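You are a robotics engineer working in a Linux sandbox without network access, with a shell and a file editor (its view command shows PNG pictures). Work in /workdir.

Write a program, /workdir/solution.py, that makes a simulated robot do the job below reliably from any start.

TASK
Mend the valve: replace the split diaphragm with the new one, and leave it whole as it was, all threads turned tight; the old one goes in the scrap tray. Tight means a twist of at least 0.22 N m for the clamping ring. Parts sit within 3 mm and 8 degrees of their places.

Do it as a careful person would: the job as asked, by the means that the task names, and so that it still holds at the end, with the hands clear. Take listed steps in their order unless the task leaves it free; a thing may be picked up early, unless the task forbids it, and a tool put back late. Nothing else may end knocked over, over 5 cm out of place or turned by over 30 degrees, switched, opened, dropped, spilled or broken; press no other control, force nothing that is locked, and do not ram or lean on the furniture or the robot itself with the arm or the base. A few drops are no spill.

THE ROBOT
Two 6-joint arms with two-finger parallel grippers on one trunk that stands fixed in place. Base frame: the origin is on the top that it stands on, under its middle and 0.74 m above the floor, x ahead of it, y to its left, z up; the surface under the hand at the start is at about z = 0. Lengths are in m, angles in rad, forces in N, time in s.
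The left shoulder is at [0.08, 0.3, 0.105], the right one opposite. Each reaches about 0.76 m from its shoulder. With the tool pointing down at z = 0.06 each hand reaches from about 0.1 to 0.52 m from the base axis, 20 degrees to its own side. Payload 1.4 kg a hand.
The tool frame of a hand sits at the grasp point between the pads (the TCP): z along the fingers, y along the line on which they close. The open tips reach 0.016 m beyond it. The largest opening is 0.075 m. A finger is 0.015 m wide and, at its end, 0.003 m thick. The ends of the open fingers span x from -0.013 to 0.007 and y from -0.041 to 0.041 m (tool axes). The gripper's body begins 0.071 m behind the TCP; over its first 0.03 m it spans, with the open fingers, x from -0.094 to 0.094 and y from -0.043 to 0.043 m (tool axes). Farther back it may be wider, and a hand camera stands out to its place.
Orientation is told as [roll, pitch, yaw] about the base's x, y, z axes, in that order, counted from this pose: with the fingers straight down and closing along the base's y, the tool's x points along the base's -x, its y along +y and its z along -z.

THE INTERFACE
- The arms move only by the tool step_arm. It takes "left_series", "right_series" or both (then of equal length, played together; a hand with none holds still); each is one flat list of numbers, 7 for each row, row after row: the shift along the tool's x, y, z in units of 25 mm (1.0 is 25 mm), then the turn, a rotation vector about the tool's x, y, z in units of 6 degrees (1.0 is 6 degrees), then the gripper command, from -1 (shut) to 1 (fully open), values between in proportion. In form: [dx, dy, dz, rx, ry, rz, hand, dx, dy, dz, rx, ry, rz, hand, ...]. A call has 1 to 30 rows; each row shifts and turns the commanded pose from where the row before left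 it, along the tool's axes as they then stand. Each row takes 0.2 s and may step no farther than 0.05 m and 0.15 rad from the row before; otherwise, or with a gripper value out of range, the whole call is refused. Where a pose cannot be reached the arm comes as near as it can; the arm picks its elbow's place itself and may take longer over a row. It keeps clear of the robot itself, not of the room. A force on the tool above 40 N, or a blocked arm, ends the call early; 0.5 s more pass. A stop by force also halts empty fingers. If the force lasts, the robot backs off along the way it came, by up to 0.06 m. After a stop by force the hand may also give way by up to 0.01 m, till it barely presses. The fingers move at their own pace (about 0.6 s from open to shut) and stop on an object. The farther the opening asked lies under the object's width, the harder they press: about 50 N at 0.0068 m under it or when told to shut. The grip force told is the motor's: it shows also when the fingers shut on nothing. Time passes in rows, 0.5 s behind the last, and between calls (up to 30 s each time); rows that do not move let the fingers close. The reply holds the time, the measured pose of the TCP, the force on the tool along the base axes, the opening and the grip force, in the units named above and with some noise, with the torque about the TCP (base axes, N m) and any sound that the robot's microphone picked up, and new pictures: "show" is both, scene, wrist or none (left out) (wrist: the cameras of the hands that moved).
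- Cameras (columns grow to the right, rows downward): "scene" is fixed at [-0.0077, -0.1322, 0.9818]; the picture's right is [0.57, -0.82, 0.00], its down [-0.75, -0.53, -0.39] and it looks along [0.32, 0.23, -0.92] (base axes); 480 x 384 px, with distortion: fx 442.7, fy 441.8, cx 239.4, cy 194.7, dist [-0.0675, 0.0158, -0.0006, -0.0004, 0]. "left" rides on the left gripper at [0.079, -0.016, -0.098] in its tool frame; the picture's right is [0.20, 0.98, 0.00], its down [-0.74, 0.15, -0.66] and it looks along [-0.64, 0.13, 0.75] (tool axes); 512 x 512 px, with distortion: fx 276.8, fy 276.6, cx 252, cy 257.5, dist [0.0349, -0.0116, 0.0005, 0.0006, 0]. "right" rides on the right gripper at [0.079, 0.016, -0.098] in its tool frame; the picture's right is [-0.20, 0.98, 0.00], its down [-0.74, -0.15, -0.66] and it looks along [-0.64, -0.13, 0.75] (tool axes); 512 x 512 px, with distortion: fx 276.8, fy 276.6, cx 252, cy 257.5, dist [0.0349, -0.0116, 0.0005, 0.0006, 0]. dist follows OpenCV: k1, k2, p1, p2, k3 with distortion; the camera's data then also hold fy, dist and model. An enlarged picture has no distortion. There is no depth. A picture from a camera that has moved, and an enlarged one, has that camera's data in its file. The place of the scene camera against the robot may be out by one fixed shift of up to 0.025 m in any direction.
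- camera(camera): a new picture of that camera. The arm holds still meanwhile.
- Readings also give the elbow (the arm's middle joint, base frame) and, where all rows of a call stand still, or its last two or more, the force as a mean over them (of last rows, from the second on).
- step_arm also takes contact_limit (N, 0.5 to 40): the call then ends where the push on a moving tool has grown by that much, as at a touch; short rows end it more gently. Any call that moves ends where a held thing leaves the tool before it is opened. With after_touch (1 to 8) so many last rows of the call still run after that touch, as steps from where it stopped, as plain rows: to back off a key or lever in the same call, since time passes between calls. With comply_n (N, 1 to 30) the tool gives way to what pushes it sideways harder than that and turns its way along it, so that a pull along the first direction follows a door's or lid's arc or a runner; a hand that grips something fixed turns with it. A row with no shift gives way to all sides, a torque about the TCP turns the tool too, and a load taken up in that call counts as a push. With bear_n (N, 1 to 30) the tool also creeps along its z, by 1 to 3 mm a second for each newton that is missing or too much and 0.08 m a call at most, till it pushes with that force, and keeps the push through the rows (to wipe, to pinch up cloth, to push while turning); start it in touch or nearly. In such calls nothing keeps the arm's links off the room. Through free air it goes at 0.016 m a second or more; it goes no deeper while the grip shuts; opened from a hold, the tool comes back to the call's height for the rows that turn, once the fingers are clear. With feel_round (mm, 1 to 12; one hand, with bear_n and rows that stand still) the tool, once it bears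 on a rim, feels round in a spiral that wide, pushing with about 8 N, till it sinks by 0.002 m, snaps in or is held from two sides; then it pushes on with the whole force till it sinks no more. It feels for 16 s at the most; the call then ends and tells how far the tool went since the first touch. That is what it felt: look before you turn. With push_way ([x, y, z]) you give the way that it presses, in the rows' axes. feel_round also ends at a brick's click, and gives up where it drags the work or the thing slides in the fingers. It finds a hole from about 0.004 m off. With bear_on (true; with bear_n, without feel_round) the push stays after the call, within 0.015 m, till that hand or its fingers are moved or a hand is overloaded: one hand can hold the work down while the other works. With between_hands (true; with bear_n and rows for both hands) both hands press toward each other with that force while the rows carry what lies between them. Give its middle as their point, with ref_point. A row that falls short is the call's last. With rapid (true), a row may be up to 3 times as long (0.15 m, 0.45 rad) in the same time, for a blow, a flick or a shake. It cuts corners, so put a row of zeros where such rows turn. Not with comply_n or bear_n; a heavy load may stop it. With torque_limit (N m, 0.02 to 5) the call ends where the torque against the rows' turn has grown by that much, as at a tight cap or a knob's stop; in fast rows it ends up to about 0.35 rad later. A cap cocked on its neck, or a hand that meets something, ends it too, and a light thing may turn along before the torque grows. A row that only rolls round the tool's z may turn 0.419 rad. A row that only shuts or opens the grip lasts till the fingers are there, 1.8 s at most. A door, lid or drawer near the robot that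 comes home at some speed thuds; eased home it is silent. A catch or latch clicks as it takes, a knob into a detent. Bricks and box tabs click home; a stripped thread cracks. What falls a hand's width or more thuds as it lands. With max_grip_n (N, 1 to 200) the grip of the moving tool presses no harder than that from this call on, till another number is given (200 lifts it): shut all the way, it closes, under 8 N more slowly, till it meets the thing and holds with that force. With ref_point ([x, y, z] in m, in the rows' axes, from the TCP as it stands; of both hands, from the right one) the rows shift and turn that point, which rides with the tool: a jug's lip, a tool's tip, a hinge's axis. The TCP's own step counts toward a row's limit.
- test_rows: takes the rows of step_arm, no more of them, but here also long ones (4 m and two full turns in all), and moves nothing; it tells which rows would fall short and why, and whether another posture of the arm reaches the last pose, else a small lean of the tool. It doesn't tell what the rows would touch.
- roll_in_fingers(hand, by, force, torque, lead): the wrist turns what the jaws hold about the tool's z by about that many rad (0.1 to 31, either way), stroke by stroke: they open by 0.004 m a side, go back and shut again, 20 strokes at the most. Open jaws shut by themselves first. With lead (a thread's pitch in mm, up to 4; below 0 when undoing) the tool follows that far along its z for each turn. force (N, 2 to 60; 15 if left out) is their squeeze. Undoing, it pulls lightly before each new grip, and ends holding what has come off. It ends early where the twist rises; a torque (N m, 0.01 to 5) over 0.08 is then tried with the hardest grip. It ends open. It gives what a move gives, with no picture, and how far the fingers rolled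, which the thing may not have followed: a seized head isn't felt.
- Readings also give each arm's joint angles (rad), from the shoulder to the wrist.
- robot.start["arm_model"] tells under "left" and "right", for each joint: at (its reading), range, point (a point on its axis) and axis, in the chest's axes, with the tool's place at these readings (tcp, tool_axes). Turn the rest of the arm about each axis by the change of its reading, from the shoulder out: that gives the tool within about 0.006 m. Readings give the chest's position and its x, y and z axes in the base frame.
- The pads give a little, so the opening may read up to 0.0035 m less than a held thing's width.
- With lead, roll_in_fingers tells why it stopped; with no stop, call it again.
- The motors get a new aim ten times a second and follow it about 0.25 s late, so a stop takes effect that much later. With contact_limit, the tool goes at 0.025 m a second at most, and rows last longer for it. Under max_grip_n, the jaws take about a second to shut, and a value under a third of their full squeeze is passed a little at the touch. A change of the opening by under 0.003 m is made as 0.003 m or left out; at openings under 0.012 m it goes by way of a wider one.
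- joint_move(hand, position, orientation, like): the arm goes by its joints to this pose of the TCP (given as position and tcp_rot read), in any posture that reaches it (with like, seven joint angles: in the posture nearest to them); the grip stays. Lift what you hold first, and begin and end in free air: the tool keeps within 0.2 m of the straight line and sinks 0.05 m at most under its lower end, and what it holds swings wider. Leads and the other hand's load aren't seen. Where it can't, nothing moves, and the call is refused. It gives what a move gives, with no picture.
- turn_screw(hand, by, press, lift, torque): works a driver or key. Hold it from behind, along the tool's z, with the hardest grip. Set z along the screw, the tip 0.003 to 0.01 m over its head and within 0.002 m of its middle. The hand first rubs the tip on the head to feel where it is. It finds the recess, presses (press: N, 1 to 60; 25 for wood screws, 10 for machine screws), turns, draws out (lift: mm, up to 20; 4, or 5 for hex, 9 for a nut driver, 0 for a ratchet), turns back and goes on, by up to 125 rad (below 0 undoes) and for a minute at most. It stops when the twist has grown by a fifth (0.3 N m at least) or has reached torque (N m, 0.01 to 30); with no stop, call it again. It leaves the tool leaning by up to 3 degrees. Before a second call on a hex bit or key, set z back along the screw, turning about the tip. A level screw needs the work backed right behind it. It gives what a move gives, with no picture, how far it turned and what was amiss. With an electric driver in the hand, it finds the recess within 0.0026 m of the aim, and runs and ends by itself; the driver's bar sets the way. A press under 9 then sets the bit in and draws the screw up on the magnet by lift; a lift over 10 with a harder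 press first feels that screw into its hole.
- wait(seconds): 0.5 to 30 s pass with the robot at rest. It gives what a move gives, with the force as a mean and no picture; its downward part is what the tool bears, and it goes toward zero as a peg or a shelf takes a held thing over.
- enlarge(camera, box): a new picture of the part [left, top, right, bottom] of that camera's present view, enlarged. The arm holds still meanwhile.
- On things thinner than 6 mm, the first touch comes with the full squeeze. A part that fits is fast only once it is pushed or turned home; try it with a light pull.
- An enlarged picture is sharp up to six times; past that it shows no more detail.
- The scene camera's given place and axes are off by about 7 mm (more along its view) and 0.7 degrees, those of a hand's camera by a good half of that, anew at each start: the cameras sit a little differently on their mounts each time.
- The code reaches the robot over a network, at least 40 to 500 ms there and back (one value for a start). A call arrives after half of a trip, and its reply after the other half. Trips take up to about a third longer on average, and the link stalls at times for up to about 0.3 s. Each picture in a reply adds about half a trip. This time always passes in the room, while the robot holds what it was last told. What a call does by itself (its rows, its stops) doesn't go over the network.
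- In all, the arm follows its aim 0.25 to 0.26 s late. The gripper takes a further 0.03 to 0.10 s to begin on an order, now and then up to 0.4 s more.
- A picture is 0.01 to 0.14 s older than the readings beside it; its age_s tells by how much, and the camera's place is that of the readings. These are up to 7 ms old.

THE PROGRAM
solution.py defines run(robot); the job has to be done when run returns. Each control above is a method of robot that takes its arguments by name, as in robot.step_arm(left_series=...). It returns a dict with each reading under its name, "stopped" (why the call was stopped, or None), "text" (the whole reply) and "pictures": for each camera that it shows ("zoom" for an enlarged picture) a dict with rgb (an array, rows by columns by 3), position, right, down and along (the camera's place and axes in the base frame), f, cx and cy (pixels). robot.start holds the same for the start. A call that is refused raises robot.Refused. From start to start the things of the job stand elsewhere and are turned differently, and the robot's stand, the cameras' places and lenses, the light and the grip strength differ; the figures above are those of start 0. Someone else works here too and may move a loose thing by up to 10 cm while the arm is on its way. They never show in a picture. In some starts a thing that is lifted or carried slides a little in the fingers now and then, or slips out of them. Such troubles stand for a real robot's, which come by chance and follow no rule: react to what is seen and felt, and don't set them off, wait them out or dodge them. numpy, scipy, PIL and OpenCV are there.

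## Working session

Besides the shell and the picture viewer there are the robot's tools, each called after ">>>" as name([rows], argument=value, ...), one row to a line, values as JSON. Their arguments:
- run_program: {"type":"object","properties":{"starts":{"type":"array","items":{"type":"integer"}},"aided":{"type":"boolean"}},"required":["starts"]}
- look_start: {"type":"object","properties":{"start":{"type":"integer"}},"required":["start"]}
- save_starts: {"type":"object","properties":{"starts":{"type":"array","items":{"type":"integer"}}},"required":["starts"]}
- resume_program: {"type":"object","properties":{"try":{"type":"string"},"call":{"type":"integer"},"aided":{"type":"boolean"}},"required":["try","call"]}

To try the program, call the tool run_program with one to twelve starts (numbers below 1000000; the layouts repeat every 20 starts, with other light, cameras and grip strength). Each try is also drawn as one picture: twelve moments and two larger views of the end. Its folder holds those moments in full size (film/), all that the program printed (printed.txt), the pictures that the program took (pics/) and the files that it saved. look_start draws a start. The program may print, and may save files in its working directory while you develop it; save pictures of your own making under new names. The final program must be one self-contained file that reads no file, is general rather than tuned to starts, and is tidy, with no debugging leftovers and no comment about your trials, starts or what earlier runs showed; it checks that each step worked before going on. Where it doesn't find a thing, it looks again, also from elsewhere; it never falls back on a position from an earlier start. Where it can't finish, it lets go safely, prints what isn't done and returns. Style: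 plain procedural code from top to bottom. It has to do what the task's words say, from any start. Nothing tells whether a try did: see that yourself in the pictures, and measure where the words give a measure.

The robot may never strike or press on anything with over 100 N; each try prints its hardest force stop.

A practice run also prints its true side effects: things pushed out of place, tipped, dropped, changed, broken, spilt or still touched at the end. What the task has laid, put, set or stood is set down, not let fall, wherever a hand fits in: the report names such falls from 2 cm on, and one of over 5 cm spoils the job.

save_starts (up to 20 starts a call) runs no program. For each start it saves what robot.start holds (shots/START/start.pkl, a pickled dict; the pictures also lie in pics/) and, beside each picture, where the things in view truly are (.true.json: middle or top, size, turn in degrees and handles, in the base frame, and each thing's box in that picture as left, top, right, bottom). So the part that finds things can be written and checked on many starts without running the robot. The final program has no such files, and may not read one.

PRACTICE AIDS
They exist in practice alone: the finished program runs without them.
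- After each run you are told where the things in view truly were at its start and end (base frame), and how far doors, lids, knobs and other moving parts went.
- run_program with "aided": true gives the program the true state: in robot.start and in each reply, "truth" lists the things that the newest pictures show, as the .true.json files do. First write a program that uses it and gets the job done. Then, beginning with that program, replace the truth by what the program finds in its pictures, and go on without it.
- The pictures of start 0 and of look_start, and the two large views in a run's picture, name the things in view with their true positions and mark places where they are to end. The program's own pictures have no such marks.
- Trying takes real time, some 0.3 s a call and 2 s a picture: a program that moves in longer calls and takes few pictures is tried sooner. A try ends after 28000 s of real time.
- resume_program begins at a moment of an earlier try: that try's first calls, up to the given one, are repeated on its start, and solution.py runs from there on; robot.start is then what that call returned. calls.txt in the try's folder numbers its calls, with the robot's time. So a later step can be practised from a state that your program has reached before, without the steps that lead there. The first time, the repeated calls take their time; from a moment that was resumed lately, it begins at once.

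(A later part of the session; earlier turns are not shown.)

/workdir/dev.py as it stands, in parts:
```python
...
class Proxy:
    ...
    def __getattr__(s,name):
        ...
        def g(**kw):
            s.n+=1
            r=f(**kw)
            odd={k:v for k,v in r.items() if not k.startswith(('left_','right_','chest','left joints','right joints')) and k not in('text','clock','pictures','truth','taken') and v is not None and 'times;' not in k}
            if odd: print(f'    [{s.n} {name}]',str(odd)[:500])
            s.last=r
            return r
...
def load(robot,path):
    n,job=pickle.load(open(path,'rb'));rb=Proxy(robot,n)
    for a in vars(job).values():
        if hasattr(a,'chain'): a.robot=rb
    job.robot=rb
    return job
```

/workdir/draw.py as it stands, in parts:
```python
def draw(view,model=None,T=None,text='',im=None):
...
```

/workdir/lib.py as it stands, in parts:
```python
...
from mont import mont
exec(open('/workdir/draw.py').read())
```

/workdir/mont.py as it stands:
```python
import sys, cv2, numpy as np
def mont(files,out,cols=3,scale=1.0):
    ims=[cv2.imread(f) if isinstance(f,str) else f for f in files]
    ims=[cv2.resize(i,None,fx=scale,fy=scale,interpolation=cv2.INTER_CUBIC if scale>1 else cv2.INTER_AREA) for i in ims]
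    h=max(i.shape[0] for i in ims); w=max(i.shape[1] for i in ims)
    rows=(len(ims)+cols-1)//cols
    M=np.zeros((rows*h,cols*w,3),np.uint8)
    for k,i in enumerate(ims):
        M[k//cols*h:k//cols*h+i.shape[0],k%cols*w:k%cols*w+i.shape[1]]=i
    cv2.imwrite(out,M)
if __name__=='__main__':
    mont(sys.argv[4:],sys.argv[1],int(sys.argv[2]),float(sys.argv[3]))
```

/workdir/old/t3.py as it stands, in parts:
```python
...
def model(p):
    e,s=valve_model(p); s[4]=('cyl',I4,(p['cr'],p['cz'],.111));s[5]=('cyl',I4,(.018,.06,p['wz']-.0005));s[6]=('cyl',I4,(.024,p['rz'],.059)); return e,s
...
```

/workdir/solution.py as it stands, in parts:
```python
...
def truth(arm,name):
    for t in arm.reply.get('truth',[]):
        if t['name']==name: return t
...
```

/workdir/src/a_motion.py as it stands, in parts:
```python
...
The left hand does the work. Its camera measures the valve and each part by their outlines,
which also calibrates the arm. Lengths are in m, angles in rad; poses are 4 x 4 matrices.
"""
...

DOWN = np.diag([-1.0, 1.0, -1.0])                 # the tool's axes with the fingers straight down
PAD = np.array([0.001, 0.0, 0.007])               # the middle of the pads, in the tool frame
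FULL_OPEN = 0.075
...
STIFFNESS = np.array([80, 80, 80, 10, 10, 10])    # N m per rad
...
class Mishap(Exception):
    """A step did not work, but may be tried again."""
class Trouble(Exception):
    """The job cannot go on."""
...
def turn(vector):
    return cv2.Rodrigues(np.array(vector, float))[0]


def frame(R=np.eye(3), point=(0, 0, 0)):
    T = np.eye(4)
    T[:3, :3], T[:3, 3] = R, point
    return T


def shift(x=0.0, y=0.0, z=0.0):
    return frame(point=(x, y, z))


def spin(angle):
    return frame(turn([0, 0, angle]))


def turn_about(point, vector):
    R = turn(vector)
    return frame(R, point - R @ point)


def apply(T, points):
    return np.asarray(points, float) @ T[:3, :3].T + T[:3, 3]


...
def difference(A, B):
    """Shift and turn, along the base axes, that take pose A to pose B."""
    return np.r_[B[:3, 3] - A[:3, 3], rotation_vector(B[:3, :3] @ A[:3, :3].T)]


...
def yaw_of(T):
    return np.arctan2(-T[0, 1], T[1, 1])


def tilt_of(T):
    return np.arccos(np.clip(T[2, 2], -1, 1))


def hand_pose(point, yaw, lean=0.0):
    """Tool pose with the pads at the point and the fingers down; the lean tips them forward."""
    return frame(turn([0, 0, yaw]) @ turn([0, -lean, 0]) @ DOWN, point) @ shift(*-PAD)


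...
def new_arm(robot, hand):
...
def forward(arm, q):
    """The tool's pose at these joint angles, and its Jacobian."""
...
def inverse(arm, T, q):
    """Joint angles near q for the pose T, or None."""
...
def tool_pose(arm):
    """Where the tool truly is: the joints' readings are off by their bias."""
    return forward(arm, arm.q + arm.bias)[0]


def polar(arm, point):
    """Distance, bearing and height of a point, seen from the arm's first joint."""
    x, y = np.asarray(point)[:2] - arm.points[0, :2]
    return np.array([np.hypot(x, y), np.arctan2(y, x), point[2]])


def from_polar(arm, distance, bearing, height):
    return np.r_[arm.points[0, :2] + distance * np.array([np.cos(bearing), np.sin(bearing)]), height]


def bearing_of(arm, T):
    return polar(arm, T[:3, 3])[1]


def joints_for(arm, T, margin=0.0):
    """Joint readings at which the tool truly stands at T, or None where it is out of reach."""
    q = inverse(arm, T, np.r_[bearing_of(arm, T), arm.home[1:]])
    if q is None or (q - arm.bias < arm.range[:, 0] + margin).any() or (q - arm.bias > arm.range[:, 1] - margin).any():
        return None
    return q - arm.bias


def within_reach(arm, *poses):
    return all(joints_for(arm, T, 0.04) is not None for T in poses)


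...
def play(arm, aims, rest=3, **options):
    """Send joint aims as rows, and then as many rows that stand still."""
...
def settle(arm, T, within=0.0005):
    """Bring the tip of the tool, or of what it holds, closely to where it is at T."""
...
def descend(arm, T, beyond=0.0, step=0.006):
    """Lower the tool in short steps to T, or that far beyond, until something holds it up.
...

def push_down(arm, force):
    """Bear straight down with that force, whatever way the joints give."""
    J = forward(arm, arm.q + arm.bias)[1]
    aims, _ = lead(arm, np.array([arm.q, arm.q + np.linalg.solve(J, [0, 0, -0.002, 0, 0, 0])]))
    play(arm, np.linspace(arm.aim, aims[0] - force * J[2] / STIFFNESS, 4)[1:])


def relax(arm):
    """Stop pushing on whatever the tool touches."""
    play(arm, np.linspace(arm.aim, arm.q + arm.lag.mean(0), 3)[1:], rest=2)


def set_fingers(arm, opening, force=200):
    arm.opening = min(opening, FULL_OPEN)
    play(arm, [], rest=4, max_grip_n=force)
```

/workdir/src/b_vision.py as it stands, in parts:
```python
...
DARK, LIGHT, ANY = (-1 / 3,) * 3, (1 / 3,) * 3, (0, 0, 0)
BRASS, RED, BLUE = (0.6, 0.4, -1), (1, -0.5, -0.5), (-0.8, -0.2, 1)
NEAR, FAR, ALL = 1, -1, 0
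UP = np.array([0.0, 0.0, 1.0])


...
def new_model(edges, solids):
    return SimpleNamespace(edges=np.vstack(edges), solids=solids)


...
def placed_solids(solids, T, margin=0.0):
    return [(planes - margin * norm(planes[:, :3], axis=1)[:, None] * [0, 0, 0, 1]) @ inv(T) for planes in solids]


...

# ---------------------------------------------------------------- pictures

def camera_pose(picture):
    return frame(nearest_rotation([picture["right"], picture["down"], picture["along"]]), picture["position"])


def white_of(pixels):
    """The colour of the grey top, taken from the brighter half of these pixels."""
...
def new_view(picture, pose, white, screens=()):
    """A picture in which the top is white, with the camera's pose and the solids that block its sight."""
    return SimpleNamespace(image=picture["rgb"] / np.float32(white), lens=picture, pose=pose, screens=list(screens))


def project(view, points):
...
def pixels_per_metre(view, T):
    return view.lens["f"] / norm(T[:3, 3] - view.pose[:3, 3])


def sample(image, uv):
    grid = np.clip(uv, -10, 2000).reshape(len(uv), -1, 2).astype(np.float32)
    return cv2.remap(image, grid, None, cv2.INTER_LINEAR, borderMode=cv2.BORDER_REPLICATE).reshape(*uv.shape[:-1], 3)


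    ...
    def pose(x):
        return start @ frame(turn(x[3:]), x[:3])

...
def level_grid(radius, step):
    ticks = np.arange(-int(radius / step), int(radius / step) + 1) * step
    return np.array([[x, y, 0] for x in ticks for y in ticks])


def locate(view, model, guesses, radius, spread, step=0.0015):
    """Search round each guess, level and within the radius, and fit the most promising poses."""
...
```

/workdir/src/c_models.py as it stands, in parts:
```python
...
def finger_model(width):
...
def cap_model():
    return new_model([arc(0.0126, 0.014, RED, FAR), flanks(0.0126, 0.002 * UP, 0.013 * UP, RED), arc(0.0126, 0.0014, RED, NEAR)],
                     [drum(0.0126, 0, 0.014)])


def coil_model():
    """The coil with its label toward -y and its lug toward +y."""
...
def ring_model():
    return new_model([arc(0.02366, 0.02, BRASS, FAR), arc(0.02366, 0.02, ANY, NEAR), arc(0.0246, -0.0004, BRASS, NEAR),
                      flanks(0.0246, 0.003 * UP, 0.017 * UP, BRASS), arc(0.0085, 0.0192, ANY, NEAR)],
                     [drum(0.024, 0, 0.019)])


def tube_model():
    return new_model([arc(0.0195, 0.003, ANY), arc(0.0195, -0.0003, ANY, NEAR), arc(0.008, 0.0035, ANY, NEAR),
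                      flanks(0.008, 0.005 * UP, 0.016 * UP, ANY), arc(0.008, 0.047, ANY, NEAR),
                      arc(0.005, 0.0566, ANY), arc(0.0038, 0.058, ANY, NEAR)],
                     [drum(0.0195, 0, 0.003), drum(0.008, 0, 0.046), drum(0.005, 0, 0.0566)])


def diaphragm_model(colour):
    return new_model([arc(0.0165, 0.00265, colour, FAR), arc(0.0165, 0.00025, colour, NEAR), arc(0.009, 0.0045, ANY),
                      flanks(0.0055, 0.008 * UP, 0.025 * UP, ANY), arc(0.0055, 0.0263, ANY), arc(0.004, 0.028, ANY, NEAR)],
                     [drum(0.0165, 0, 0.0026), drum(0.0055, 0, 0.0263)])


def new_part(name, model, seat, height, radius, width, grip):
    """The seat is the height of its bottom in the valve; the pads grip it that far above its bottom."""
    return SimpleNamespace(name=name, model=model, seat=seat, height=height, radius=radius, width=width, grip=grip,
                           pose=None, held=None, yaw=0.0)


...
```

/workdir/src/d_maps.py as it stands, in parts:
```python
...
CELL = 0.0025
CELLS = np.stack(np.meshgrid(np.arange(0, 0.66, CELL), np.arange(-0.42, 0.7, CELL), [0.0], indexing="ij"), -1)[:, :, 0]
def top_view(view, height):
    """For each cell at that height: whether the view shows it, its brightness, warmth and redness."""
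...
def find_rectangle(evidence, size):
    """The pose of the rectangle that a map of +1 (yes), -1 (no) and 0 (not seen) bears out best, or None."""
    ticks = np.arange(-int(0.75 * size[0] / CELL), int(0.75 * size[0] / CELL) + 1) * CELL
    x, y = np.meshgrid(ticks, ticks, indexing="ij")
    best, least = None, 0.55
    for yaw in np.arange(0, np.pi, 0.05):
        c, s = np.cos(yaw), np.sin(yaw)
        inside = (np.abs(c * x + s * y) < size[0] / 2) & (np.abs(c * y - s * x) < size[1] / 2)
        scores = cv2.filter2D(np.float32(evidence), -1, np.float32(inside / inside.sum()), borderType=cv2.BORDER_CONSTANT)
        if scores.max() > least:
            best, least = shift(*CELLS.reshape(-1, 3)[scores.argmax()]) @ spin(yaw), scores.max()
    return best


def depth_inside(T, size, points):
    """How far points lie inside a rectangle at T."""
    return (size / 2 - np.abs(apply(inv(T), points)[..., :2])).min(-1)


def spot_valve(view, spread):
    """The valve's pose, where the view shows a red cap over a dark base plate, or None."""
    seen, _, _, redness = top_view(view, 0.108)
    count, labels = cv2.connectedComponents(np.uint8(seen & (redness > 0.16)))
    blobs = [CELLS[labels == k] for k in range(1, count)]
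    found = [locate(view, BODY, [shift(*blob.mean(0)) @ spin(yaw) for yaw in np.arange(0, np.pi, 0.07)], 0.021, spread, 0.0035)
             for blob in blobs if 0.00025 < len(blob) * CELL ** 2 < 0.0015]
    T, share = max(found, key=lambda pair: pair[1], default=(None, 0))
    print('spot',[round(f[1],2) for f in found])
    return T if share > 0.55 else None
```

View /workdir/v/a.png

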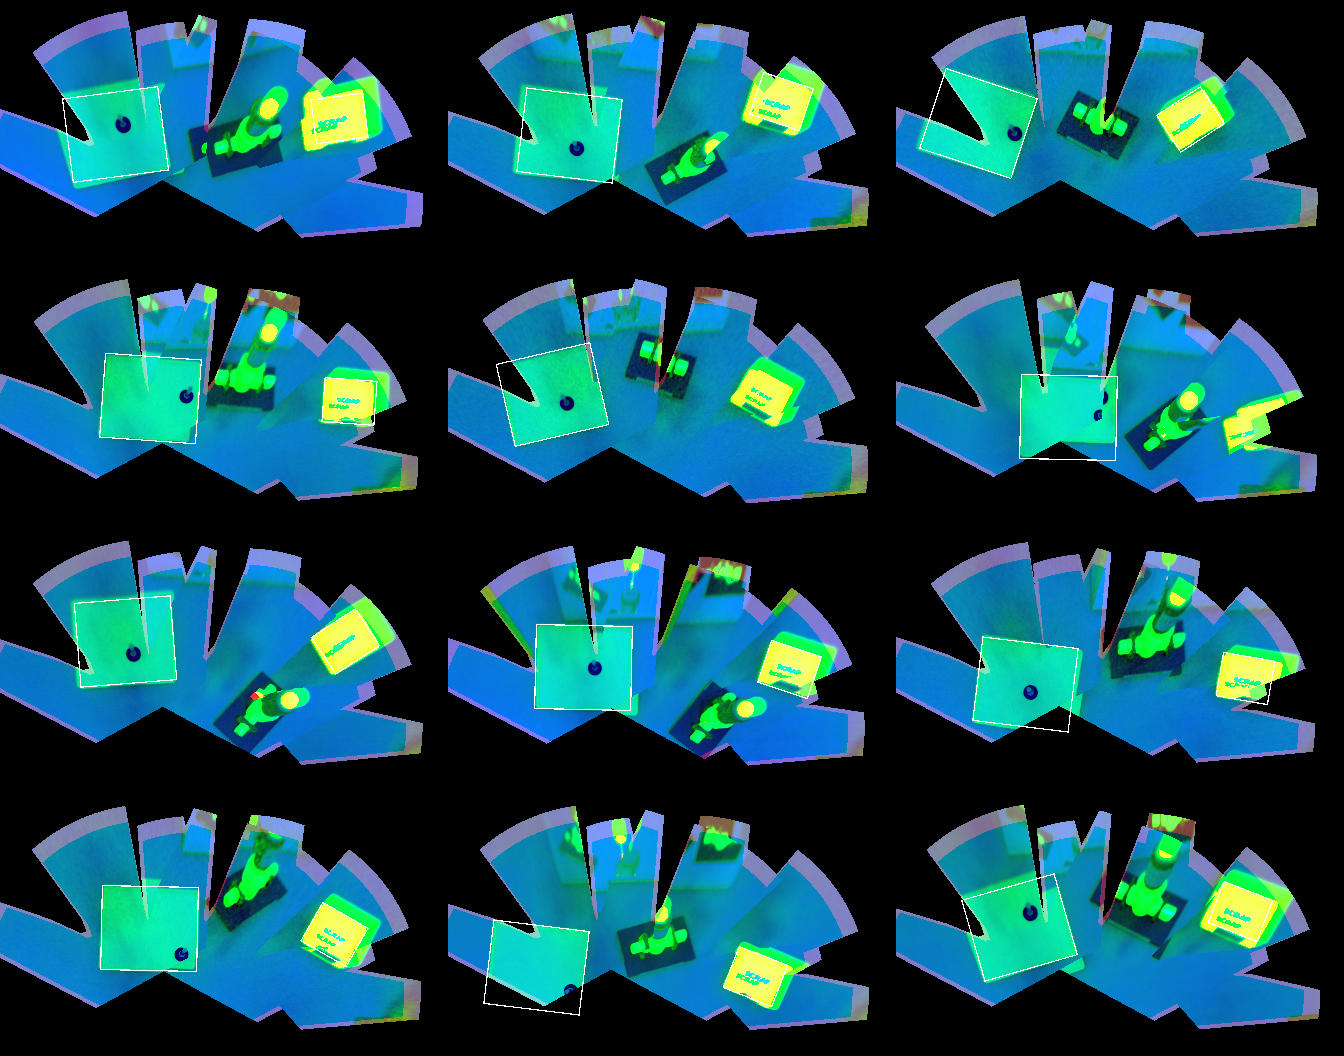

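```bash
cd /workdir && sed -i 's/redness > 0.16/redness > 0.12/; s/best, least = None, 0.55/best, least = None, 0.45/; s/return T if share > 0.55 else None/return T if share > 0.6 else None/; /print(.spot/d' src/d_maps.py && cat > src/e_look.py <<'EOF'
# ---------------------------------------------------------------- looking

LEANS = (0.1, 0.2, 0.0, 0.3, 0.4, -0.1)
LOOK_HEIGHT = 0.15
STANDING = [0.004, 0.004, 0.003, 0.01, 0.01, 0.1]     # how far off a standing part may be, along and about its axes
HANGING = [0.003, 0.003, 0.004, 0.04, 0.04, 0.05]     # and one that is held
SURVEY = [(0.17, 0.7), (0.17, 0.05), (0.2, -0.6), (0.36, -1.0), (0.3, 0.4), (0.3, -0.3), (0.22, -1.15),
          (0.38, -0.7), (0.38, -1.25), (0.24, 1.1)]   # distance and bearing of places to look from


def new_job(robot):
    arm, picture = new_arm(robot, "left"), robot.start["pictures"]["left"]
    job = SimpleNamespace(
        arm=arm, lens=picture, white=white_of(picture["rgb"]), mount=inv(tool_pose(arm)) @ camera_pose(picture),
        bias=np.zeros(6), valve=None, tray=None, scrap=None, held=None,
        warmth=np.zeros(CELLS.shape[:2]), redness=np.zeros(CELLS.shape[:2]),
        cap=new_part("cap", cap_model(), 0.097, 0.014, 0.0126, 0.0251, 0.010),
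        coil=new_part("coil", coil_model(), 0.059, 0.038, 0.026, 0.0374, 0.019),
        ring=new_part("ring", ring_model(), 0.039, 0.020, 0.0246, 0.0490, 0.012),
        tube=new_part("core tube", tube_model(), 0.048, 0.058, 0.0195, 0.0148, 0.037),
        old=new_part("split diaphragm", diaphragm_model(ANY), 0.042, 0.028, 0.0165, 0.0099, 0.019),
        new=new_part("new diaphragm", diaphragm_model(BLUE), 0.042, 0.028, 0.0165, 0.0099, 0.019))
    job.stack = [job.old, job.tube, job.ring, job.coil, job.cap]
    job.parts = job.stack + [job.new]
    return job


def in_valve(job, part):
    return any(part is other for other in job.stack)


def seat_of(job, part):
    return job.valve @ shift(z=part.seat) @ spin(part.yaw)


def pose_of(job, part):
    """Where the part is believed to be, or None."""
    if part is job.held:
        return tool_pose(job.arm) @ part.held
    if in_valve(job, part):
        return None if job.valve is None else seat_of(job, part) @ shift(z=0.0 if part.pose is None else part.pose)
    return part.pose


def screens(job, but):
    """The solids that may block the camera's sight."""
    solids = placed_solids(finger_model(job.arm.width).solids, tool_pose(job.arm), 0.001)
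    if job.valve is not None and but is not BODY:
        solids += placed_solids(BODY.solids, job.valve)
    for part in job.parts:
        T = pose_of(job, part)
        if T is not None and part.model is not but:
            solids += placed_solids(part.model.solids, T, 0.003 if part is job.held else 0.0)
    return solids


def look(job, model=None, T=None, margin=0.008):
    """A view through the hand's camera: the whole of it, or enlarged round a model at T."""
    arm = job.arm
    if T is None:
        reply = arm.robot.camera(camera=arm.hand)
    else:
        whole = new_view(job.lens, tool_pose(arm) @ job.mount, job.white)
        size = len(whole.image)
        uv = np.clip(project(whole, apply(T, model.edges[:, :3])), 0, size)
        half = np.clip(np.ptp(uv, axis=0).max() / 2 + margin * pixels_per_metre(whole, T), 50, size / 2)
        middle = np.clip((uv.min(0) + uv.max(0)) / 2, half, size - half)
        reply = arm.robot.enlarge(camera=arm.hand, box=[int(x) for x in (*(middle - half), *(middle + half))])
    picture = reply["pictures"][arm.hand if T is None else "zoom"]
    return new_view(picture, tool_pose(arm) @ job.mount, job.white, screens(job, model))


def hover(arm, point, roll=0.0):
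    """A pose within reach that has the pads at the point, or as near to it as may be."""
    distance, bearing, height = polar(arm, point)
    for back in np.arange(0, 0.3, 0.02) * np.sign(distance - 0.25):
        for lean in LEANS:
            T = hand_pose(from_polar(arm, distance - back, bearing, height), bearing, lean, roll)
            if within_reach(arm, T):
                return T
    raise Mishap("there is no place to look from")


def calibrate_camera(job):
    """Find where the camera sits on the hand, by the outline of the fingers."""
    arm, fingers, spread = job.arm, finger_model(job.arm.width), [0.004] * 3 + [0.002] * 3
    for distance, bearing in SURVEY[:5]:
        move(arm, hover(arm, from_polar(arm, distance, bearing, LOOK_HEIGHT)))
        tool = tool_pose(arm)
        view = look(job, fingers, tool)
        view.screens = []
        T, share = locate(view, new_model([fingers.edges], []), [shift(z=z) @ tool for z in np.arange(-3, 4) * 0.003], 0.009, spread)
        if share > 0.85:
            job.mount = inv(T) @ view.pose
            return
    raise Trouble("the hand's camera does not show the fingers clearly")


def measure_valve(job, radius=0.004):
    """Measure where the hand stands against the valve, and take the arm's bias from that."""
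    arm = job.arm
    view = look(job, BODY, job.valve, 0.01 + radius)
    T, share = fit(view, BODY, job.valve, [0.01] * 3 + [0.05] * 3, radius)
    if share < 0.75:
        guesses = [job.valve @ shift(z=z) @ spin(yaw) for z in (-0.01, 0, 0.01) for yaw in np.arange(-3, 4) * 0.04]
        T, share = locate(view, BODY, guesses, 0.025, [0.01] * 3 + [0.05] * 3, 0.003)
    camera = inv(T) @ view.pose
    q = inverse(arm, job.valve @ camera @ inv(job.mount), arm.q + arm.bias)
    if share < 0.65 or q is None:
        raise Mishap("the valve is not seen where it was")
    arm.bias = q - arm.q
    return arm.q.copy(), camera


def calibrate_arm(job, sightings):
    """Find the joints' bias, the camera's tilt and the valve's pose that explain the sightings best."""
    arm = job.arm

    def unpack(x):
        return x[:6], shift(*x[6:8]) @ spin(x[8]), turn_about(PAD, [*x[9:], 0]) @ job.mount

    def misfit(x):
        bias, valve, mount = unpack(x)
        errors = [difference(forward(arm, q + bias)[0], valve @ camera @ inv(mount)) / ([0.0005] * 3 + [0.003] * 3)
                  for q, camera in sightings]
        return np.r_[np.concatenate(errors), bias / ([0.015] * 3 + [0.05] * 3), x[9:] / 0.005]

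    start = np.r_[job.bias, job.valve[:2, 3], yaw_of(job.valve), 0, 0]
    job.bias, job.valve, mount = unpack(least_squares(misfit, start, x_scale=0.01, loss="soft_l1", f_scale=2).x)
    arm.bias = job.bias
    return mount


def find_valve(job):
    """Find the valve, and calibrate the arm by looking at it from several sides."""
    arm = job.arm
    scene = arm.robot.camera(camera="scene")["pictures"]["scene"]
    T = spot_valve(new_view(scene, camera_pose(scene), white_of(scene["rgb"])), [0.005, 0.005, 0.015, 0.01, 0.01, 0.05])
    places = [from_polar(arm, *place, LOOK_HEIGHT) for place in SURVEY]
    for _ in SURVEY:
        move(arm, hover(arm, places.pop(0) if T is None else apply(T, LOOK_HEIGHT * UP)))
        view, expected = look(job), T is not None
        T = spot_valve(view, [0.01, 0.01, 0.02, 0.08, 0.08, 0.05])
        if expected and T is not None:
            break
    else:
        raise Trouble("the valve was not found")
    band = np.abs(depth_inside(T, np.array([0.23, 0.17]), CELLS)) < 0.015
    job.white = job.white * white_of(200 * sample(view.image, project(view, apply(T, apply(inv(T), CELLS[band]) * [1, 1, 0]))[None])) / 200
    job.valve = shift(*T[:2, 3]) @ spin(yaw_of(T))
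    sightings = [(arm.q.copy(), inv(T) @ view.pose)]
    calibrate_arm(job, sightings)
    sightings = []
    for nearer, aside, roll, height in [(0, 0, 0, 0.15), (0, 0, 1, 0.14), (0, 0, -1, 0.14), (0.06, 0.06, 0, 0.17),
                                        (0.06, -0.06, 0, 0.17), (-0.03, 0, 0, 0.135)]:
        distance, bearing, _ = polar(arm, job.valve[:3, 3])
        move(arm, hover(arm, from_polar(arm, distance - nearer, bearing + aside / distance, height), roll))
        try:
            sightings.append(measure_valve(job))
            mount = calibrate_arm(job, sightings)
        except Mishap as mishap:
            print("calibrating:", mishap)
    if len(sightings) < 3:
        raise Trouble("the valve could not be measured")
    job.mount = mount


def map_top(job, view):
    """Note where the view shows the beige tray and the red scrap tray."""
    seen, brightness, warmth, redness = top_view(view, TRAY_FLOOR)
    job.warmth[seen] = np.where((brightness > 0.4) & (warmth < 0.14), np.clip((warmth - 0.03) / 0.02, -1, 1), -1)[seen]
    above, _, _, red_above = top_view(view, SCRAP_TOP)
    job.redness[seen & above] = np.where(np.minimum(redness, red_above) > 0.11, 1, -1)[seen & above]


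def survey(job):
    """Look over the top until the tray and the scrap tray are found."""
    arm = job.arm
    for count, place in enumerate(SURVEY):
        travel(job, hover(arm, from_polar(arm, *place, LOOK_HEIGHT)))
        view = look(job)
        map_top(job, view)
        if count >= 3:
            job.tray, job.scrap = find_rectangle(job.warmth, TRAY_SIZE), find_rectangle(job.redness, SCRAP_SIZE)
            if job.tray is not None and job.scrap is not None:
                return
    raise Trouble("the tray or the scrap tray was not found")


def floor_at(job, point):
    for T, size, height in [(job.valve, np.array([0.17, 0.11]), PLATE_TOP), (job.tray, TRAY_SIZE, TRAY_FLOOR),
                            (job.scrap, SCRAP_SIZE, TRAY_FLOOR)]:
        if depth_inside(T, size, point) > 0:
            return height
    return 0.0


def turned(job, part, T, count=24):
    """The pose in the turns in which the part may stand: only the coil looks different from each side."""
    return [T @ spin(yaw) for yaw in np.arange(count) * 2 * np.pi / count] if part is job.coil else [T]


def measure_part(job, part, radius=0.012):
    """Measure a part that stands about where it is believed to be."""
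    guess = pose_of(job, part)
    view = look(job, part.model, guess, radius + 0.01)
    T, share = locate(view, part.model, turned(job, part, guess), radius, STANDING)
    if share < 0.65:
        raise Mishap("it is not seen where it was")
    return T


def hunt(job, part, middle):
    """Look for a part from several places round a point."""
    arm = job.arm
    distance, bearing, _ = polar(arm, middle)
    part.pose = None
    for nearer, aside in [(0.03, 0), (0.09, 0.08), (0.09, -0.08), (-0.05, 0.08), (-0.05, -0.08), (0.13, 0)]:
        travel(job, hover(arm, from_polar(arm, max(0.1, distance - nearer), bearing + aside / distance, LOOK_HEIGHT)))
        points = middle + level_grid(0.15, 0.02)
        guesses = [T for point in points for T in turned(job, part, shift(*point[:2], floor_at(job, point)), 4)]
        T, share = locate(look(job, part.model), part.model, guesses, 0.01, STANDING, 0.002)
        if share > 0.7:
            part.pose = T
            return
    raise Trouble(f"the {part.name} was not found")


def measure_held(job):
    """Measure how the held part lies in the fingers."""
    arm, part = job.arm, job.held
    guess = pose_of(job, part)
    view = look(job, part.model, guess, 0.018)
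    T, share = locate(view, part.model, [shift(z=z) @ guess for z in (0.003, 0, -0.003, -0.006)], 0.003, HANGING)
    if share < 0.6:
        raise Mishap("it is not seen in the fingers")
    part.held = inv(tool_pose(arm)) @ T
    arm.tip = part.held[:3, 3]


EOF
cat > src/f_job.py <<'EOF'
# ---------------------------------------------------------------- carrying

def stack_top(job, but=None):
    return max([BODY_TOP] + [part.seat + part.height for part in job.stack if part is not but])


def clear_height(job, start, end):
    """How high the tool's tip has to be on the way between two points."""
    arm = job.arm
    way = np.array([from_polar(arm, *place) for place in np.linspace(polar(arm, start), polar(arm, end), 20)])
    things = [(job.valve, stack_top(job))] + [(part.pose, part.pose[2, 3] + part.height) for part in job.parts
                                              if part.pose is not None and part is not job.held and not in_valve(job, part)]
    tops = [top for T, top in things if norm(way[:, :2] - T[:2, 3], axis=1).min() < 0.13]
    return max([SCRAP_TOP] + tops) + (0.025 if job.held is None else 0.015)


def raised(arm, T, height):
    return shift(z=max(0, height - apply(T, arm.tip)[2])) @ T


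def travel(job, T):
    """Go up as far as needed and across to T, or to the place over it where the way is clear."""
    arm = job.arm
    now = tool_pose(arm)
    height = clear_height(job, apply(now, arm.tip), apply(T, arm.tip))
    if apply(now, arm.tip)[2] < height - 0.004:
        move(arm, raised(arm, now, height), speed=0.08)
    if norm(T[:2, 3] - job.valve[:2, 3]) > 0.03 or norm(now[:2, 3] - job.valve[:2, 3]) > 0.03:
        arm.bias = job.bias
    move(arm, raised(arm, T, height), speed=0.2)


def grip_pose(job, part, T, offset, lean):
    """The tool's pose for a part at T. The coil is taken with its lug pointing away from the camera."""
    yaw = yaw_of(T) + np.pi / 2 if part is job.coil else bearing_of(job.arm, T)
    return hand_pose(apply(T, part.grip * UP), yaw + offset, lean)


def choose_grip(job, part, T):
    """A turn and a lean of the hand with which it reaches the part both at T and in the valve."""
    seat = seat_of(job, part)
    places = [T, shift(z=max(0, 0.085 - T[2, 3])) @ T, seat, shift(z=stack_top(job, part) + 0.02 - part.seat) @ seat]
    for offset in (0, -0.1, 0.1, -0.2, 0.2, -0.3, 0.3):
        for lean in LEANS:
            if within_reach(job.arm, *[grip_pose(job, part, place, offset, lean) for place in places]):
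                return offset, lean
    raise Mishap("it is out of reach")


def take(job, part):
    """Grip a part, in the valve or wherever it stands, and lift it clear."""
    arm, fitted = job.arm, in_valve(job, part)
    T, over = pose_of(job, part), shift(z=part.height - part.grip + 0.018)
    arm.opening = FULL_OPEN
    if not fitted:
        travel(job, hover(arm, apply(T, (part.height + 0.06) * UP)))
        T = part.pose = measure_part(job, part)
    offset, lean = choose_grip(job, part, T)
    arm.opening = part.width + 0.018
    travel(job, over @ grip_pose(job, part, T, offset, lean))
    if fitted:
        measure_valve(job)
    move(arm, over @ grip_pose(job, part, T, offset, lean), speed=0.06)
    T = measure_part(job, part, 0.004 if fitted else 0.012)
    grip = grip_pose(job, part, T, offset, lean)
    settle(arm, over @ grip, 0.001)
    if descend(arm, grip, step=0.012) > 0.004:
        raise Mishap("the fingers met something on the way down")
    settle(arm, grip, 0.0008)
    set_fingers(arm, 0)
    if abs(arm.width - part.width) > 0.003:
        raise Mishap("the fingers did not close on it")
    part.held, part.pose = inv(tool_pose(arm)) @ T, None
    part.held[1, 3] -= apply(part.held, part.grip * UP)[1]
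    job.held, arm.tip = part, part.held[:3, 3]
    job.stack = [other for other in job.stack if other is not part]
    up = raised(arm, tool_pose(arm), clear_height(job, T[:3, 3], T[:3, 3]))
    for more in (0, 0.01) if part is job.cap else (0,):
        move(arm, shift(z=more) @ up, speed=0.04, free=False)
        if tool_pose(arm)[2, 3] > up[2, 3] - 0.007:
            return measure_held(job)
    raise Mishap("it does not come free")


def carrying_to(job, T, yaw=None):
    """The tool's pose that brings the held part to T; with a yaw, turned so that the hand has that yaw."""
    tool = T @ inv(job.held.held)
    return tool if yaw is None else turn_about(T[:3, 3], (yaw - yaw_of(tool)) * UP) @ tool


def let_go(job):
    """Open the fingers round the held part and draw them up; returns where the part was left."""
    arm, part = job.arm, job.held
    relax(arm)
    T = pose_of(job, part)
    set_fingers(arm, part.width + 0.016)
    job.held, arm.tip = None, PAD
    move(arm, shift(z=part.height - part.grip + 0.02) @ tool_pose(arm), speed=0.06)
    return shift(*T[:3, 3]) @ spin(yaw_of(T))


def free_spot(job):
    """The place in the tray that is nearest to the valve and well clear of everything else."""
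    arm = job.arm
    depth = depth_inside(job.tray, TRAY_SIZE, CELLS)
    taken = cv2.morphologyEx(np.uint8((job.warmth < -0.9) & (depth > 0.015)), cv2.MORPH_OPEN, np.ones((3, 3)))
    room = cv2.distanceTransform(1 - taken, cv2.DIST_L2, 5) * CELL + 0.025
    for part in job.parts:
        if part.pose is not None and not in_valve(job, part):
            room = np.minimum(room, norm(CELLS[..., :2] - part.pose[:2, 3], axis=2))
    distance = norm(CELLS[..., :2] - arm.points[0, :2], axis=2)
    away = norm(CELLS - job.valve[:3, 3], axis=2)
    worth = np.minimum(room, 0.085) + np.minimum(depth, 0.045) + 0.5 * np.minimum(away, 0.15) - 0.03 * away
    worth[(depth < 0.03) | (distance < 0.17) | (distance > 0.39)] = -1
    best = np.unravel_index(worth.argmax(), worth.shape)
    if worth[best] < 0 or room[best] < 0.055:
        raise Trouble("there is no room in the tray")
    return CELLS[best] + TRAY_FLOOR * UP


def park(job, part):
    """Stand the held part in the tray."""
    arm, spot = job.arm, free_spot(job)
    for _ in range(3):
        travel(job, raised(arm, carrying_to(job, shift(*spot), polar(arm, spot)[1]), 0.08))
        map_top(job, look(job))
        planned, spot = spot, free_spot(job)
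        if norm(spot - planned) < 0.03:
            break
    measure_held(job)
    T = carrying_to(job, shift(*spot), polar(arm, spot)[1])
    travel(job, T)
    move(arm, shift(z=0.012) @ T, speed=0.08)
    if descend(arm, T, beyond=0.014, step=0.005) > 0.007:
        raise Mishap("something is in the way")
    part.pose = let_go(job)
    part.pose = measure_part(job, part)


def discard(job, part):
    """Set the held part down in the scrap tray, as far in as the arm reaches."""
    arm = job.arm
    travel(job, hover(arm, job.scrap[:3, 3] + 0.12 * UP))
    map_top(job, look(job))
    job.scrap = find_rectangle(job.redness, SCRAP_SIZE)
    if job.scrap is None:
        raise Mishap("the scrap tray is not where it was")
    points = CELLS[depth_inside(job.scrap, SCRAP_SIZE, CELLS) > 0.036]
    distance, bearing, _ = min((polar(arm, point) for point in points), key=lambda place: abs(place[0] - 0.4))
    spot = from_polar(arm, distance, bearing, TRAY_FLOOR)
    for lean, roll in [(0.1, 0), (0.2, 0), (0.3, 0), (0.4, 0), (0.5, 0), (0.5, 1.5), (0.6, 1.5), (0.7, 1.5), (0.8, 1.5)]:
        T = hand_pose(spot, bearing, lean, roll)
        T = shift(*(spot - apply(T, arm.tip))) @ T
        if within_reach(arm, T, raised(arm, T, clear_height(job, apply(tool_pose(arm), arm.tip), spot))):
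            break
    else:
        raise Trouble("the scrap tray is out of reach")
    travel(job, T)
    move(arm, shift(z=0.02) @ T, speed=0.08)
    if descend(arm, T, beyond=0.016, step=0.007) > 0.018:
        raise Mishap("something is in the way")
    part.pose = let_go(job)


def put_on(job, part):
    """Lower the held part onto its seat in the valve."""
    arm, entry = job.arm, stack_top(job) - part.seat
    yaw = None if part is job.coil else bearing_of(arm, job.valve)
    proud = 0.007 if part is job.ring or part is job.cap else 0.0
    for x, y in [(0, 0), (0, 0), (1, 0), (-1, 0), (0, 1), (0, -1)]:
        travel(job, carrying_to(job, seat_of(job, part), yaw))
        measure_held(job)
        measure_valve(job)
        T = carrying_to(job, shift(0.001 * x, 0.001 * y) @ seat_of(job, part), yaw)
        move(arm, shift(z=entry + 0.004) @ T, speed=0.04)
        settle(arm, shift(z=entry + 0.004) @ T, 0.0004)
        if descend(arm, T, beyond=0.007) < proud + 0.0025:
            break
    else:
        raise Mishap("it does not go onto its seat")
    if part is job.cap:
        for force in (10, 16, 22, 28, 33):
            push_down(arm, force)
            if "click" in str(arm.reply.get("heard")):
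                break
    T = let_go(job)
    job.stack.append(part)
    part.pose = max(0.0, T[2, 3] - part.seat)
    measure_valve(job)
    off = inv(seat_of(job, part)) @ measure_part(job, part, 0.004)
    part.pose = off[2, 3]


# ---------------------------------------------------------------- the ring's thread

STROKE = 2.8


def round_ring(job, roll, lift=0.0):
    """The upright tool pose whose own axis is the ring's."""
    point = apply(job.valve, (job.ring.seat + 0.02 + lift) * UP)
    return frame(turn([0, 0, bearing_of(job.arm, job.valve) + roll]) @ DOWN, point)


def grip_ring(job, roll, force):
    arm = job.arm
    move(arm, round_ring(job, roll))
    settle(arm, round_ring(job, roll), 0.0008)
    set_fingers(arm, 0, force)
    if abs(arm.width - job.ring.width) > 0.003:
        raise Mishap("the fingers did not close on the ring")


def approach_ring(job):
    arm = job.arm
    arm.opening = job.ring.width + 0.014
    travel(job, hover(arm, apply(job.valve, 0.13 * UP)))
    measure_valve(job)
    move(arm, hover(arm, apply(job.valve, 0.085 * UP)), speed=0.06)
    measure_valve(job)
    if descend(arm, round_ring(job, 0), step=0.012) > 0.004:
        raise Mishap("the fingers met something on the way down")


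def leave_ring(job):
    arm = job.arm
    move(arm, round_ring(job, 0))
    move(arm, hover(arm, apply(job.valve, 0.085 * UP)), speed=0.06)


def unscrew_ring(job):
    """Turn the ring back under a light pull, until it comes up with the hand."""
    arm = job.arm
    approach_ring(job)
    for _ in range(14):
        grip_ring(job, -STROKE / 2, 200)
        start = tool_pose(arm)
        move(arm, shift(z=0.006) @ start @ spin(-STROKE), free=False)
        free = tool_pose(arm)[2, 3] - start[2, 3] > 0.004
        if free:
            move(arm, start @ spin(-STROKE), speed=0.02, free=False)
        relax(arm)
        set_fingers(arm, job.ring.width + 0.014)
        if free:
            job.ring.pose = 0.0045
            return leave_ring(job)
    raise Mishap("the ring does not come off its thread")


def twist_of(arm):
    """The twist with which the wrist turns clockwise, seen from above, beyond its own friction."""
    return (arm.q[5] - arm.aim[5] + arm.lag[0, 5]) * STIFFNESS[5]


def tighten_ring(job):
    """Run the ring down in a light grip, which slips at the end, and then turn it tight in a hard one."""
    arm = job.arm
    approach_ring(job)
    for _ in range(14):
        grip_ring(job, STROKE / 2, 15)
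        move(arm, shift(z=-0.004) @ tool_pose(arm) @ spin(STROKE), free=False)
        seated = twist_of(arm) > 0.16
        relax(arm)
        set_fingers(arm, job.ring.width + 0.014)
        if seated:
            break
    else:
        raise Mishap("the ring does not take to its thread")
    grip_ring(job, STROKE / 2, 200)
    for _ in range(60):
        play(arm, [arm.aim - [0, 0, 0, 0, 0, np.clip((TIGHT + 0.05 - twist_of(arm)) / STIFFNESS[5], 0.015, 0.06)]])
        if twist_of(arm) > TIGHT:
            break
    relax(arm)
    set_fingers(arm, job.ring.width + 0.014)
    job.ring.pose = 0.0
    leave_ring(job)


TIGHT = 0.45


def transfer(job, part, deliver):
    if job.held is not part:
        if pose_of(job, part) is None:
            hunt(job, part, job.tray[:3, 3])
        take(job, part)
    deliver(job, part)


def make_room(job):
    """Draw the right hand back, out of the left one's way."""
    other = new_arm(job.arm.robot, "right")
    move(other, hand_pose([0.25, -0.46, 0.125], -0.7, 0.1), speed=0.2)


def note_coil(job):
    arm = job.arm
    travel(job, hover(arm, apply(job.valve, 0.135 * UP)))
    measure_valve(job)
    job.coil.yaw = yaw_of(inv(job.valve) @ measure_part(job, job.coil, 0.003))


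def steps(job):
    return [("make room", make_room), ("calibrate", calibrate_camera), ("find the valve", find_valve), ("coil", note_coil), ("survey", survey),
            ("find the new diaphragm", hunt, job.new, None),
            ("cap off", transfer, job.cap, park), ("coil off", transfer, job.coil, park), ("unscrew", unscrew_ring),
            ("ring off", transfer, job.ring, park), ("tube off", transfer, job.tube, park), ("old", transfer, job.old, discard),
            ("new", transfer, job.new, put_on), ("tube on", transfer, job.tube, put_on), ("ring on", transfer, job.ring, put_on),
            ("tighten", tighten_ring), ("coil on", transfer, job.coil, put_on), ("cap on", transfer, job.cap, put_on)]
EOF
python - <<'EOF'
s=open('/workdir/src/a_motion.py').read()
s=s.replace('''def hand_pose(point, yaw, lean=0.0):
    """Tool pose with the pads at the point and the fingers down; the lean tips them forward."""
    return frame(turn([0, 0, yaw]) @ turn([0, -lean, 0]) @ DOWN, point) @ shift(*-PAD)''','''def hand_pose(point, yaw, lean, roll=0.0):
    """Tool pose with the pads at the point and the fingers down; the lean tips them forward."""
    return frame(turn(yaw * UP) @ turn([0, -lean, 0]) @ turn(roll * UP) @ DOWN, point) @ shift(*-PAD)''')
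s=s.replace('DOWN = np.diag','UP = np.array([0.0, 0.0, 1.0])\nDOWN = np.diag')
open('/workdir/src/a_motion.py','w').write(s)
s=open('/workdir/src/b_vision.py').read()
s=s.replace('UP = np.array([0.0, 0.0, 1.0])\n','')
open('/workdir/src/b_vision.py','w').write(s)
s=open('/workdir/src/e_look.py').read()
s=s.replace('''    arm = job.arm
    distance, bearing, _ = polar(arm, middle)
    part.pose = None''','''    arm, middle = job.arm, job.tray[:3, 3] if middle is None else middle
    distance, bearing, _ = polar(arm, middle)
    part.pose = None''')
open('/workdir/src/e_look.py','w').write(s)
EOF
cat > tail.py <<'EOF'

# ======== development tail
import sys,pickle,os,traceback,time
sys.path.insert(0,'/workdir')
np.set_printoptions(precision=4,suppress=True,linewidth=200,legacy='1.25')
exec(open('/workdir/draw.py').read())
DEV=SimpleNamespace(n=0,k=0,log=None,depth=0,job=None,stage='',truth={})
def say(*a):
    print(*a,file=DEV.log,flush=True)
class Proxy:
    def __init__(s,robot): s._r=robot;s.start=robot.start;s.Refused=robot.Refused
    def __getattr__(s,name):
        f=getattr(s._r,name)
        def g(**kw):
            DEV.n+=1;r=f(**kw)
            odd={k:v for k,v in r.items() if not k.startswith(('left_','right_','chest','left joints','right joints')) and k not in('text','clock','pictures','truth','taken') and v is not None and 'times;' not in k}
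            if odd: say(f'    [{DEV.n} {name}]',str(odd)[:300])
            for t in r.get('truth') or []: DEV.truth[t['name']]=t
            return r
        return g
def mm(x): return np.round(np.asarray(x)*1000,1)
def caller(k=2):
    f=sys._getframe(k);n=[]
    while f and len(n)<2 and f.f_code.co_name!='run':
        if not f.f_code.co_name.startswith(('<','w_')): n.append(f.f_code.co_name)
        f=f.f_back
    return '<'.join(n)
def state(arm):
    r=arm.reply;h=arm.hand
    return f"n={DEV.n} t={r['clock']:.0f} tip={mm(apply(tool_pose(arm),arm.tip))} F={r.get(h+'_mean force',r[h+'_wrist_force'])} Tz={r[h+'_wrist_torque'][2]} w={mm(arm.width)} pull={np.round((arm.aim-arm.q)*1000).astype(int)}"
def wrap_fit(f):
    def w_fit(view,model,start,*a,**k):
        DEV.depth+=1
        try: T,share=f(view,model,start,*a,**k)
        finally: DEV.depth-=1
        if DEV.depth==0:
            DEV.k+=1;g=start if not isinstance(start,list) else start[0];c=caller()
            say(f'  fit {DEV.k} n={DEV.n} {c} share={share:.2f} at={mm(T[:3,3])} tilt={tilt_of(T):.3f} off={mm(difference(g,T))}')
            cv2.imwrite(f'f{DEV.k:03d}.jpg',draw(view,model,T,f'{DEV.k} {DEV.stage} {c.split("<")[0][:13]} {share:.2f}'))
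            if KEEP: pickle.dump(dict(png=cv2.imencode('.png',view.lens['rgb'])[1],lens={a:b for a,b in view.lens.items() if a!='rgb'},white=DEV.job.white,pose=view.pose,screens=view.screens,T=T,guess=g,stage=DEV.stage,by=c,share=share,truth=dict(DEV.truth),valve=DEV.job.valve,mount=DEV.job.mount),open(f'f{DEV.k:03d}.pkl','wb'))
        return T,share
    return w_fit
fit=wrap_fit(fit);locate=wrap_fit(locate)
_move=move
def move(arm,T,*a,**k):
    _move(arm,T,*a,**k)
    say(f'    move {caller()} err={mm(apply(tool_pose(arm),arm.tip)-apply(T,arm.tip))}',state(arm))
def wrap_state(f):
    def w_state(arm,*a,**k):
        r=f(arm,*a,**k);say(f'   {f.__name__} {caller()}',[x for x in a if np.isscalar(x)],'' if r is None else mm(r),state(arm));return r
    return w_state
for _n in ('set_fingers','push_down','relax','descend'): globals()[_n]=wrap_state(globals()[_n])
_twist=twist_of
def twist_of(arm):
    t=_twist(arm);say(f'   twist {t:.3f} roll={arm.q[5]:.3f}',state(arm));return t
def checkpoint(job,name):
    rb=job.arm.robot;job.arm.robot=None;pickle.dump((DEV.n,DEV.k,job),open(name,'wb'));job.arm.robot=rb
def run(robot):
    DEV.log=open('log.txt','w');rb=Proxy(robot)
    if RESUME: DEV.n,DEV.k,job=pickle.load(open(RESUME,'rb'));job.arm.robot=rb
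    else: job=new_job(rb)
    DEV.job=job;t0=time.time()
    for i,(name,step,*args) in enumerate(steps(job)):
        if i<FIRST or i>LAST: continue
        DEV.stage=name;checkpoint(job,f'c{i}.pkl');say(f'== {i} {name} call {DEV.n} real {time.time()-t0:.0f}')
        try: step(job,*args)
        except Exception as e:
            say(traceback.format_exc());print('FAILED',i,name,repr(e));break
    checkpoint(job,'end.pkl');say('end call',DEV.n);print('calls',DEV.n,'real',round(time.time()-t0))
EOF
cat > build.sh <<'EOF'
#!/bin/bash
# build.sh final | build.sh FIRST LAST [RESUME_RUN]
cd /workdir
if [ "$1" = final ]; then cat src/*.py > solution.py; else
R=None; if [ -n "$3" ]; then R="'/workdir/runs/$3/c$1.pkl'"; grep "^== $1 " runs/$3/log.txt; fi
(cat src/*.py tail.py; echo "FIRST,LAST,RESUME,KEEP=$1,$2,$R,${KEEP:-1}") > solution.py; fi
python -m py_compile solution.py
EOF
cat > sheet.py <<'EOF'
import sys,glob,cv2
from mont import mont
# sheet.py RUN ids [cols scale]
d=sorted(glob.glob(f'runs/{sys.argv[1]}*'))[-1];ids=[]
for a in sys.argv[2].split(','):
    a=a.split('-');ids+=range(int(a[0]),int(a[-1])+1)
import os
mont([f for f in (f'{d}/f{i:03d}.jpg' for i in ids) if os.path.exists(f)],'v/a.png',int((sys.argv+[4])[3]),float(sys.argv[4]) if len(sys.argv)>4 else .6)
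EOF
chmod +x build.sh && ./build.sh 0 99
```

```text
(no output)
```

>>> run_program(starts=[0], aided=true)

```text
start 0: the program ran to its end; ended at 106 s after 54 calls; force stops 0; side effects: none; picture: runs/019_start0/film.png
truly, at the start (base frame, m): returned valve body middle [0.198, 0.054, 0.024], turned -145.0 degrees; new diaphragm middle [0.281, 0.202, 0.019], turned 41.0 degrees; solenoid coil middle [0.2, 0.051, 0.077], turned -145.0 degrees; clamping ring middle [0.198, 0.054, 0.049], turned -145.0 degrees; coil cap middle [0.198, 0.054, 0.104], turned -145.0 degrees; scrap tray top [0.306, -0.139, 0.004], turned -61.0 degrees; valve repair tray middle [0.298, 0.293, 0.006], turned -94.0 degrees; scrap tray middle [0.306, -0.139, 0.014], turned -61.0 degrees; solenoid valve leaflet middle [0.603, 0.131, 0.133], turned -94.0 degrees
truly, at the end (base frame, m): returned valve body middle [0.198, 0.054, 0.024], turned -145.0 degrees; new diaphragm middle [0.281, 0.202, 0.019], turned 41.0 degrees; core tube middle [0.198, 0.054, 0.077], turned -145.0 degrees; solenoid coil middle [0.2, 0.051, 0.077], turned -145.0 degrees; clamping ring middle [0.198, 0.054, 0.049], turned -145.0 degrees; coil cap middle [0.243, 0.278, 0.012], turned -92.0 degrees; scrap tray top [0.306, -0.139, 0.004], turned -61.0 degrees; valve repair tray middle [0.298, 0.293, 0.006], turned -94.0 degrees; scrap tray middle [0.306, -0.139, 0.014], turned -61.0 degrees; solenoid valve leaflet middle [0.603, 0.131, 0.133], turned -94.0 degrees
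FAILED 7 coil off Mishap('it is out of reach')
calls 54 real 49
```

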